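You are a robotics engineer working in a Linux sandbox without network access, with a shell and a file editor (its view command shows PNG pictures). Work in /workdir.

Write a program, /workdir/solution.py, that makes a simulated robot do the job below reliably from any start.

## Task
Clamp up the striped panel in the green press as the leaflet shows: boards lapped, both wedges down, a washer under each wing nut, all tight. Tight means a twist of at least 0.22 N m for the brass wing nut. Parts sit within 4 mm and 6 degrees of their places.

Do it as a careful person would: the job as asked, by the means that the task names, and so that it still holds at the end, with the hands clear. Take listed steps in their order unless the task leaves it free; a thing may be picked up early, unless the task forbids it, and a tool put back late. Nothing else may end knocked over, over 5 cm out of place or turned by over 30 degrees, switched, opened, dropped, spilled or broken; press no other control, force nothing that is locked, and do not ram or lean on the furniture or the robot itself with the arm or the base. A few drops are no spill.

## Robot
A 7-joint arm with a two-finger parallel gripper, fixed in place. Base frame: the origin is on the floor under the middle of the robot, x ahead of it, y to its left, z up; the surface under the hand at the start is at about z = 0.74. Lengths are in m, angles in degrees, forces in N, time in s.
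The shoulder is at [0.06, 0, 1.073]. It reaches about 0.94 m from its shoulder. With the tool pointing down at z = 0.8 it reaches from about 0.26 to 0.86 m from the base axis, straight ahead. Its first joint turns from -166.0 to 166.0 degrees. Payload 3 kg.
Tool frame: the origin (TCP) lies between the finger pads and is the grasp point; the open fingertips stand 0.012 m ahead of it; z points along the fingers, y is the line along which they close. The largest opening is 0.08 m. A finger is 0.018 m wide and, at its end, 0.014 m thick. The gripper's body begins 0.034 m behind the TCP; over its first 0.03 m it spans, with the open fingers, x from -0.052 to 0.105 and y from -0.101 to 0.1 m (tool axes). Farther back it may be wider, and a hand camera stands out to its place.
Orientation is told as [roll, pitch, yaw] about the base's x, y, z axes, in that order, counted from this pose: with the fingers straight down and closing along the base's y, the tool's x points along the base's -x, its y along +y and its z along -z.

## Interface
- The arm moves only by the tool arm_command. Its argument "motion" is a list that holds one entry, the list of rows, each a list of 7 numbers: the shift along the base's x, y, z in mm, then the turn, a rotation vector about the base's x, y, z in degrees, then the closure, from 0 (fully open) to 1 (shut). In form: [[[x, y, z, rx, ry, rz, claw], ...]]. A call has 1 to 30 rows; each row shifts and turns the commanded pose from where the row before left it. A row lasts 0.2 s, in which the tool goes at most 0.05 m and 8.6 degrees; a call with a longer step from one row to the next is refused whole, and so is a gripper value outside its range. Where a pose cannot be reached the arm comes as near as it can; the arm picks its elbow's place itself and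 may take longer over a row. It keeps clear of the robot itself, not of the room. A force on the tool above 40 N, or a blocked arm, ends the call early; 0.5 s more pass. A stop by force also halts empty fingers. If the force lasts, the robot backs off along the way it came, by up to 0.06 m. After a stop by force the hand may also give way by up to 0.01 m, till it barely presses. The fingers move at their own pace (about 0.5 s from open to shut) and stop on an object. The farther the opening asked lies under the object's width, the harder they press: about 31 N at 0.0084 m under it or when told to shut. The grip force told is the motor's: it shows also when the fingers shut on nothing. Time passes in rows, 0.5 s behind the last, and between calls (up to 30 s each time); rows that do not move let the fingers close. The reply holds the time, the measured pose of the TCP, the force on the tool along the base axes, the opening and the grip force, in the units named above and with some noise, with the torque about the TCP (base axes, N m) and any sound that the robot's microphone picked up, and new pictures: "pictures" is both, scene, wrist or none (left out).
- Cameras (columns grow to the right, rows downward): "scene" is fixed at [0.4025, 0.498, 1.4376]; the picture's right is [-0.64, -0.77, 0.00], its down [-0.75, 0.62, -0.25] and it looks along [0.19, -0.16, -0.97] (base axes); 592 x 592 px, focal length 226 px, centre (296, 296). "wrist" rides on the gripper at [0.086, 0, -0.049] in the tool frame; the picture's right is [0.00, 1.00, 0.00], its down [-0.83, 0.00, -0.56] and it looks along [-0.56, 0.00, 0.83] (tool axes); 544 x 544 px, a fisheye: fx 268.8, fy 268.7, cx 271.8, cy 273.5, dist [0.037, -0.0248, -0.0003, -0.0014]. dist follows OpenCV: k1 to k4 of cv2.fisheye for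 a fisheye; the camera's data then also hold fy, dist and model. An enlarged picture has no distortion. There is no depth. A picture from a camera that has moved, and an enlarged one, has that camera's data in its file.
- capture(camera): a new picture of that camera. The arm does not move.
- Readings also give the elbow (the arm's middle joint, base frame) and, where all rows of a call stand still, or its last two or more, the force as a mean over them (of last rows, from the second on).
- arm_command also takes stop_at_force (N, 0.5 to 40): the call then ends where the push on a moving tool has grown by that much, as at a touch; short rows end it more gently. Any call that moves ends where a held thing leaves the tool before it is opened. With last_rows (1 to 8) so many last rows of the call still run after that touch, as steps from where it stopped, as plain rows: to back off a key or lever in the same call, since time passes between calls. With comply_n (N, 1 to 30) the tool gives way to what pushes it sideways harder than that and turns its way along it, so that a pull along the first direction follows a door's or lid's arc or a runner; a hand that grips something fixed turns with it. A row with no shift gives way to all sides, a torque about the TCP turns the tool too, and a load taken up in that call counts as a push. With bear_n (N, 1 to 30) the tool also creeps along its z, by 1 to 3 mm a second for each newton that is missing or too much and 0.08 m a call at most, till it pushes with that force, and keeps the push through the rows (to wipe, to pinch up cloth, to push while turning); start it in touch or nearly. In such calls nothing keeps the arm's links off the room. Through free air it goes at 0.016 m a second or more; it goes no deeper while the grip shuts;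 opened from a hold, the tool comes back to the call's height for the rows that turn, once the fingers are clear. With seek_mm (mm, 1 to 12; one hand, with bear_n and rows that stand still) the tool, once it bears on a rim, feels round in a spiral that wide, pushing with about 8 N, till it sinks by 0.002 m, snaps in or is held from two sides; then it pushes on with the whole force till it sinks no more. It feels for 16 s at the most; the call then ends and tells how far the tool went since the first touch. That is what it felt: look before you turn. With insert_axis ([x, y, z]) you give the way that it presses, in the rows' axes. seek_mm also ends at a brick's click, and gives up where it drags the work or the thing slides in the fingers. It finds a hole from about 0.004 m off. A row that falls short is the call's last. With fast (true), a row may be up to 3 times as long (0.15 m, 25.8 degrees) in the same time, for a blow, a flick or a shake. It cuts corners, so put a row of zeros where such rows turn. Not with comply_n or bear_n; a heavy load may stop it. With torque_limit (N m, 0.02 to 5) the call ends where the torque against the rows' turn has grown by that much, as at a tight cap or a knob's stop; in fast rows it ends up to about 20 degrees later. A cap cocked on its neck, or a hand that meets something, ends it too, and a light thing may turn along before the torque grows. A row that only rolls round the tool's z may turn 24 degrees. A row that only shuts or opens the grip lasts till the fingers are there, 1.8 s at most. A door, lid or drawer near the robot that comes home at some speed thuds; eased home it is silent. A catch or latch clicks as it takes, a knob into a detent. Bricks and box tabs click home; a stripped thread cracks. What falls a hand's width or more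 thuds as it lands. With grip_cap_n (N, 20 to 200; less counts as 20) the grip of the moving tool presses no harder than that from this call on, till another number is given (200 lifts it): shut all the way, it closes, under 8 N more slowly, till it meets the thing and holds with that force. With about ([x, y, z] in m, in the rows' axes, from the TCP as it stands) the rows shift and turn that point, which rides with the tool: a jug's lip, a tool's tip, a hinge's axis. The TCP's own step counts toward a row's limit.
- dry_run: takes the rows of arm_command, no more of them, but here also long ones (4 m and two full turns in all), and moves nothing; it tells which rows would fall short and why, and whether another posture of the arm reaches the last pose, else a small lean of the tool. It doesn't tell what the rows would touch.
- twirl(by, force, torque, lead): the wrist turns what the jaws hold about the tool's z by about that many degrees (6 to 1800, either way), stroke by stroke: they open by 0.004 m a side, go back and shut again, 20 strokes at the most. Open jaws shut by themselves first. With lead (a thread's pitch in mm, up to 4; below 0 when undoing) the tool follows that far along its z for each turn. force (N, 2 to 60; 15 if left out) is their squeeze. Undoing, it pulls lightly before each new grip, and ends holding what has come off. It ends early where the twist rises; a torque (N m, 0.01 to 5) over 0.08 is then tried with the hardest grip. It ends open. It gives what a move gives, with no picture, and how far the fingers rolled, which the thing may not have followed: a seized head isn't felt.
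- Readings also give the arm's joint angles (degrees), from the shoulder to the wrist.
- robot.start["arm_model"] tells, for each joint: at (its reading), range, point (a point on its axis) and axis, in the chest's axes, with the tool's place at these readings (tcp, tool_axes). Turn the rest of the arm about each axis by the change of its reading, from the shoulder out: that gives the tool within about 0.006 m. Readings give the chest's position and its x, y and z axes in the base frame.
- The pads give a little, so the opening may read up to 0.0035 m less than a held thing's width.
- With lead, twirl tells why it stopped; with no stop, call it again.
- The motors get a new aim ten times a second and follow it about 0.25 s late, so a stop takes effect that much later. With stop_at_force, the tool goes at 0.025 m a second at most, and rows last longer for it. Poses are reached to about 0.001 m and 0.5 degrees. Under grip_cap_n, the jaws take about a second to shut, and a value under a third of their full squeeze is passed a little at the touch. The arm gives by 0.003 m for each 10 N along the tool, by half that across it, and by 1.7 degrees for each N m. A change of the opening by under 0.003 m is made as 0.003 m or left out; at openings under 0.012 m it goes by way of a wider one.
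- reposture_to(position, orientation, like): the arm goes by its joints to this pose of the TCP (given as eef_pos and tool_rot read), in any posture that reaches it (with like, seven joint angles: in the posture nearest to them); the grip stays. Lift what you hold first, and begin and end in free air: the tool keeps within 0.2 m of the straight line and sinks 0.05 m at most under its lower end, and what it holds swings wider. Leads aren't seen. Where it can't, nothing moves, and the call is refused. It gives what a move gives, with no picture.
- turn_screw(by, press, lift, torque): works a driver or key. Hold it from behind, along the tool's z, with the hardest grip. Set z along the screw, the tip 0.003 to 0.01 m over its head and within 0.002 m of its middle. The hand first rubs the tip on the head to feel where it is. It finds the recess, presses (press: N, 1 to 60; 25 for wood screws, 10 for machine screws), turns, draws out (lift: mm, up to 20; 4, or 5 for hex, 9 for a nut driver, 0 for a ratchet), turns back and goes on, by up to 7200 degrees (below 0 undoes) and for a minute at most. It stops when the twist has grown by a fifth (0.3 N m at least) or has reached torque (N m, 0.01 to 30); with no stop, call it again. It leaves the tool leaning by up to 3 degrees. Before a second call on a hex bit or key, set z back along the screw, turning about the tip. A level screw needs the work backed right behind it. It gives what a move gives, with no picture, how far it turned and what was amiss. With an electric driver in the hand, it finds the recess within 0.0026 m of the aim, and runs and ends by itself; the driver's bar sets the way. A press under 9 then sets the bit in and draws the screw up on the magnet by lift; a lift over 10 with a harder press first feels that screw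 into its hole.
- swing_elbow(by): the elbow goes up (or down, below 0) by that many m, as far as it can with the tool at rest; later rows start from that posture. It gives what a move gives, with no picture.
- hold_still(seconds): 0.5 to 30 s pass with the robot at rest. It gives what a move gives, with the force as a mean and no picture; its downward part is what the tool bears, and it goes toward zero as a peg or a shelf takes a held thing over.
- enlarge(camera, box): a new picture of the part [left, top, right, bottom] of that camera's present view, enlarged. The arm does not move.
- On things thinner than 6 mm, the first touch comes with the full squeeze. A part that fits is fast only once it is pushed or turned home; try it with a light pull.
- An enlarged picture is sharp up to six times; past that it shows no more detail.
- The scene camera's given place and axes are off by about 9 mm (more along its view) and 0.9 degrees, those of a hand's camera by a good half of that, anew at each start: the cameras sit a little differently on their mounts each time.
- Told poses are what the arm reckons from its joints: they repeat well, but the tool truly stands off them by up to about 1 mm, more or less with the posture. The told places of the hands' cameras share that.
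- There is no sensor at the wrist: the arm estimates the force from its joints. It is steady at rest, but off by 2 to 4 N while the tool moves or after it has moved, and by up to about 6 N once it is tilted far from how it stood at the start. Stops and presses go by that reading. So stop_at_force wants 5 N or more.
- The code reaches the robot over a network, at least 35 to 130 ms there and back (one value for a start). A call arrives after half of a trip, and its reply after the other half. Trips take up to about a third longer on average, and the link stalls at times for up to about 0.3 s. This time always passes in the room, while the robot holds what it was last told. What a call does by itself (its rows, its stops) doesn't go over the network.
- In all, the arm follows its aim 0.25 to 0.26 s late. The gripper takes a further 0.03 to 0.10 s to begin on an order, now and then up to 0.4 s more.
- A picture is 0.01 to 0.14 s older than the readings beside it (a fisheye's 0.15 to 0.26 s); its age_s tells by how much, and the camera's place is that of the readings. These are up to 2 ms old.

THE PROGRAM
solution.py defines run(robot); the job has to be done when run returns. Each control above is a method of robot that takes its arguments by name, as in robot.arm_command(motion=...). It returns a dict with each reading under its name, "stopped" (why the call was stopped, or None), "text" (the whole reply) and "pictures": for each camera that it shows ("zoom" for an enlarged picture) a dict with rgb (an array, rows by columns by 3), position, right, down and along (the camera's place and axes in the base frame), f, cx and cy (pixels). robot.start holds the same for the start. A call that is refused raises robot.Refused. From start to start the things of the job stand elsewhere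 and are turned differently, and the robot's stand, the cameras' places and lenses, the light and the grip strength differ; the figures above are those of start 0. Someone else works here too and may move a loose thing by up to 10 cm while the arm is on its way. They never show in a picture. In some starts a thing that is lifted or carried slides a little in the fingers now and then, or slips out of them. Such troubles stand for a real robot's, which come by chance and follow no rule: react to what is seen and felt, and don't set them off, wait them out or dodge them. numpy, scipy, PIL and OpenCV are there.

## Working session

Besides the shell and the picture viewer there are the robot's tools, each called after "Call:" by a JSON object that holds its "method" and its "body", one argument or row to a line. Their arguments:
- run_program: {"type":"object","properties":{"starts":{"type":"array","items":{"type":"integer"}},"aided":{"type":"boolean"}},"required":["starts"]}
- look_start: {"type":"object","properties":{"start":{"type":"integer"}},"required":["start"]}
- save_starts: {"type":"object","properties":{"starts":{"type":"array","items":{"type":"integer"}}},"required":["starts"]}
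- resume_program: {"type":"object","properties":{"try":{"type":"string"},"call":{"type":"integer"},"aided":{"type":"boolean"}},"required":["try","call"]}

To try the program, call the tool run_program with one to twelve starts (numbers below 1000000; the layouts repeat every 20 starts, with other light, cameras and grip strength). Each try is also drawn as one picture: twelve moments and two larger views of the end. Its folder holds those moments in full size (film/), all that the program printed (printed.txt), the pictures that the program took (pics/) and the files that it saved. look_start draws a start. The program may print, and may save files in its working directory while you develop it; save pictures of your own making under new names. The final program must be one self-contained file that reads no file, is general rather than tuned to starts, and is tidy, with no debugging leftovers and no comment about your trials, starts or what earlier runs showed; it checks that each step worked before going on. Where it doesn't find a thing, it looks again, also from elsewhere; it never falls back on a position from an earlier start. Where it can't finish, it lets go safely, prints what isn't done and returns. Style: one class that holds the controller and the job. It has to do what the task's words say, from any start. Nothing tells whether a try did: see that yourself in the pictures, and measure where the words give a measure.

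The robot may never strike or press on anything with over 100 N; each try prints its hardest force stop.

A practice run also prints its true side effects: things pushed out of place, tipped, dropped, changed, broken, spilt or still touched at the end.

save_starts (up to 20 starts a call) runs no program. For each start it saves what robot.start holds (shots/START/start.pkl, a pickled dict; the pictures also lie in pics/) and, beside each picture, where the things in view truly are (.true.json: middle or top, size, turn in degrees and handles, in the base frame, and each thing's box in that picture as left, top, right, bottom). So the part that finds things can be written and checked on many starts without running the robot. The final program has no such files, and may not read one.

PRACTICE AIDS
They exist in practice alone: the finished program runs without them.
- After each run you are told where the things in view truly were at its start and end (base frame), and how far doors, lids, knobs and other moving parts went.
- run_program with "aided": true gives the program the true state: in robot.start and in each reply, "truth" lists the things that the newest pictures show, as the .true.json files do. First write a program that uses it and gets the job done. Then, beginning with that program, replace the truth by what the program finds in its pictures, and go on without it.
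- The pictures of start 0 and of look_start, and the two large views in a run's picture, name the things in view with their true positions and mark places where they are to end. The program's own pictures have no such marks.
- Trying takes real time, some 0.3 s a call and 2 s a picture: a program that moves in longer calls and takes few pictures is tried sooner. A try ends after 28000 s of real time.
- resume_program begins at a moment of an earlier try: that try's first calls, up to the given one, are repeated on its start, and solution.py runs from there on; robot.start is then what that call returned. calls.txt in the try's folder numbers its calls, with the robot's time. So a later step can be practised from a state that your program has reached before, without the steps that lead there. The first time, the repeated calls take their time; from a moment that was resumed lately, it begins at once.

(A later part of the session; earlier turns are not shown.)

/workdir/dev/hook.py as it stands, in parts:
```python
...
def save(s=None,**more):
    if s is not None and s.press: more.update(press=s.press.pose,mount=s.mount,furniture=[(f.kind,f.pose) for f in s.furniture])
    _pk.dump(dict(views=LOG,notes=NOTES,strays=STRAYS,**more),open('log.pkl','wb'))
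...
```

View /tmp/b.png

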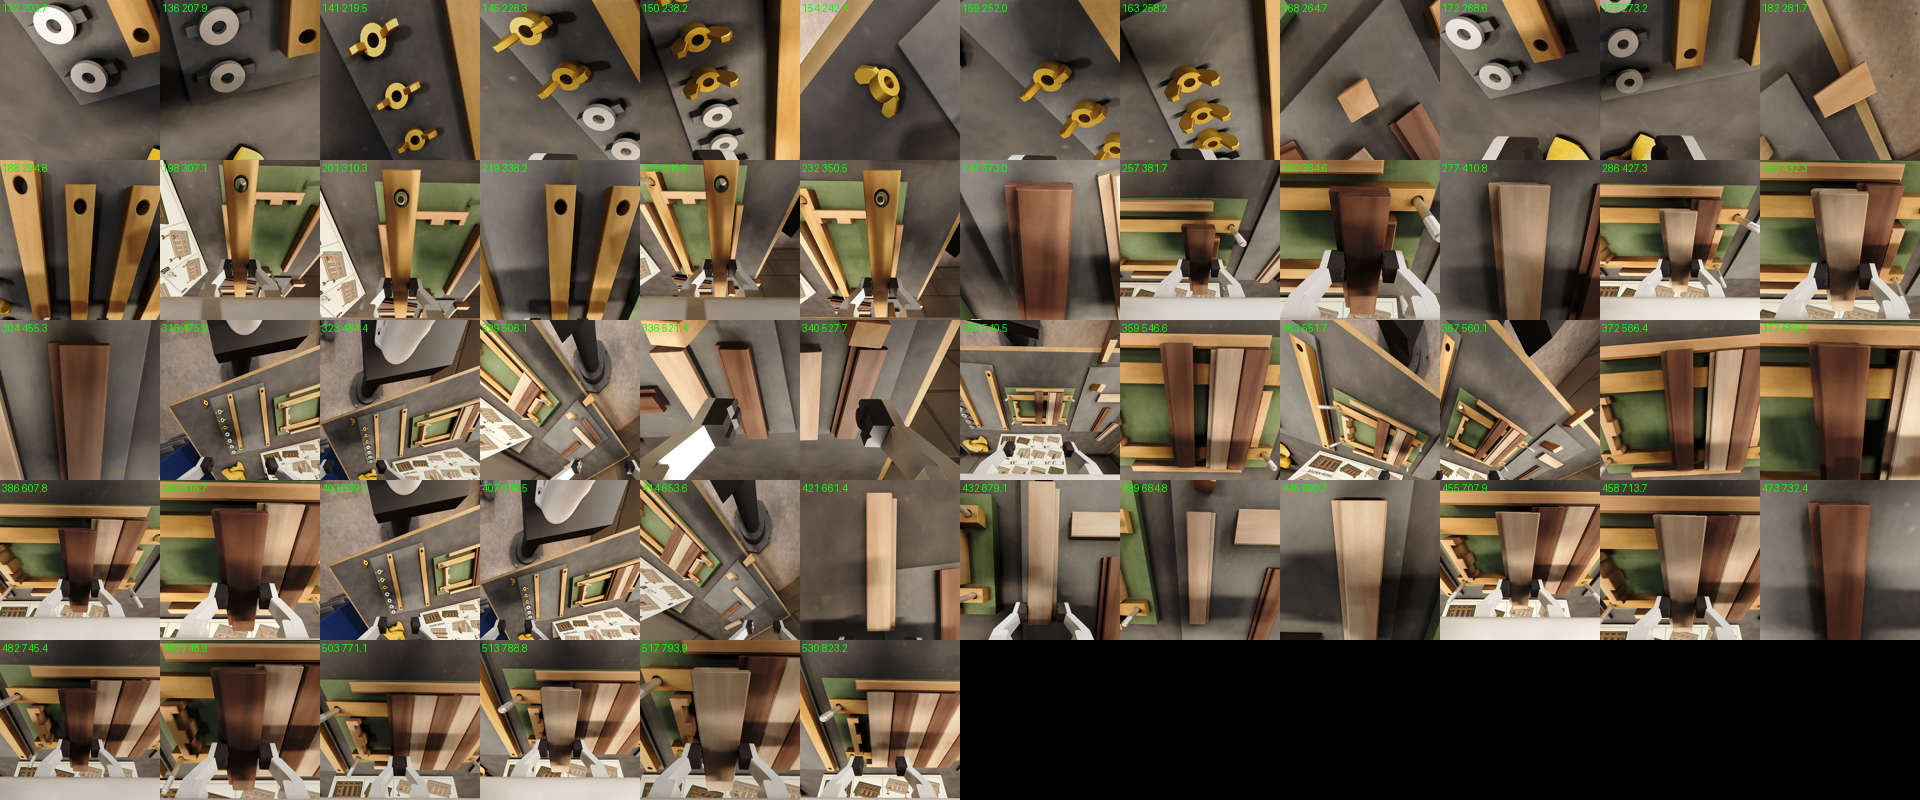

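```bash
cd /workdir && python3 - <<'E'
from PIL import Image, ImageDraw
ns=[304,359,372,458,503,530]
W=600
im=Image.new('RGB',(W*3,W*2))
d=ImageDraw.Draw(im)
for i,n in enumerate(ns):
    im.paste(Image.open(f'runs/063_start216/pics/{n:03d}_zoom.png').convert('RGB').resize((W,W)),(i%3*W,i//3*W))
    d.text((i%3*W+2,i//3*W+2),f"{n}",fill=(0,255,0))
im.save('/tmp/c.png')
E
for s in $(seq 217 227); do echo "== $s"; cat runs/063_start$s/printed.txt; done
```

```text
== 217
The wing nuts bear twists of 0.76, 0.95, 0.52, 0.71 N m.
The panel is clamped up.
== 218
The wing nuts bear twists of 1.05, 0.83, 0.73, 0.61 N m.
The panel is clamped up.
== 219
A try with the caul failed: the caul is no longer where it was.
A try with the washer failed: the fingers did not get round the washer.
The wing nuts bear twists of 0.65, 0.62, 0.52, 0.77 N m.
The panel is clamped up.
== 220
A try with the first board failed: the first board is no longer where it was.
The wing nuts bear twists of 0.47, 0.81, 0.73, 0.63 N m.
The panel is clamped up.
== 221
The wing nuts bear twists of 0.66, 0.72, 0.69, 0.55 N m.
The panel is clamped up.
== 222
A try with the caul failed: the caul is no longer where it was.
The wing nuts bear twists of 0.63, 0.82, 0.69, 0.97 N m.
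The panel is clamped up.
== 223
The wing nuts bear twists of 0.86, 1.02, 0.76, 0.57 N m.
The panel is clamped up.
== 224
The wing nuts bear twists of 0.68, 0.75, 0.62, 0.65 N m.
The panel is clamped up.
== 225
A try with the caul failed: the caul is no longer where it was.
The wing nuts bear twists of 0.80, 0.68, 0.73, 0.57 N m.
The panel is clamped up.
== 226
The wing nuts bear twists of 0.74, 0.80, 0.60, 0.62 N m.
The panel is clamped up.
== 227
The wing nuts bear twists of 0.50, 0.99, 0.60, 0.43 N m.
The panel is clamped up.
```

View /tmp/c.png

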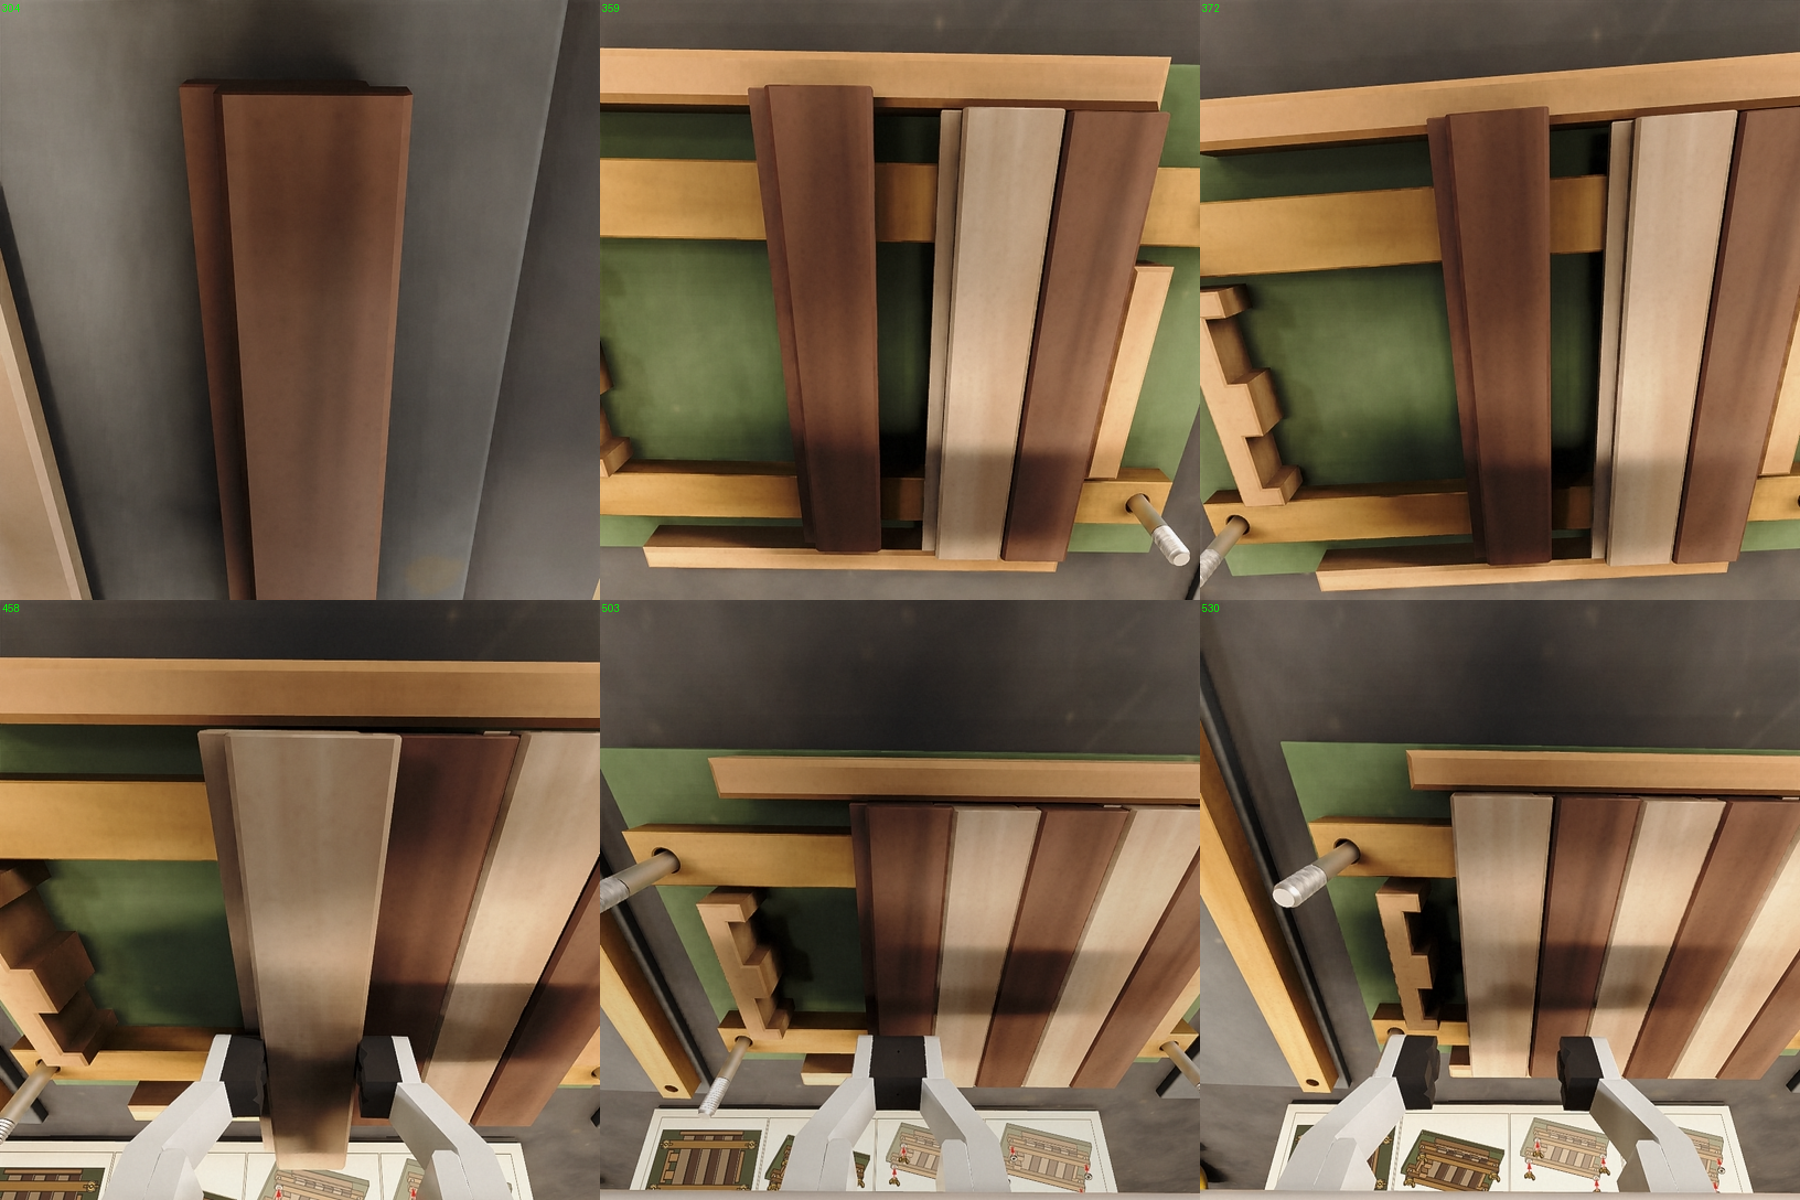

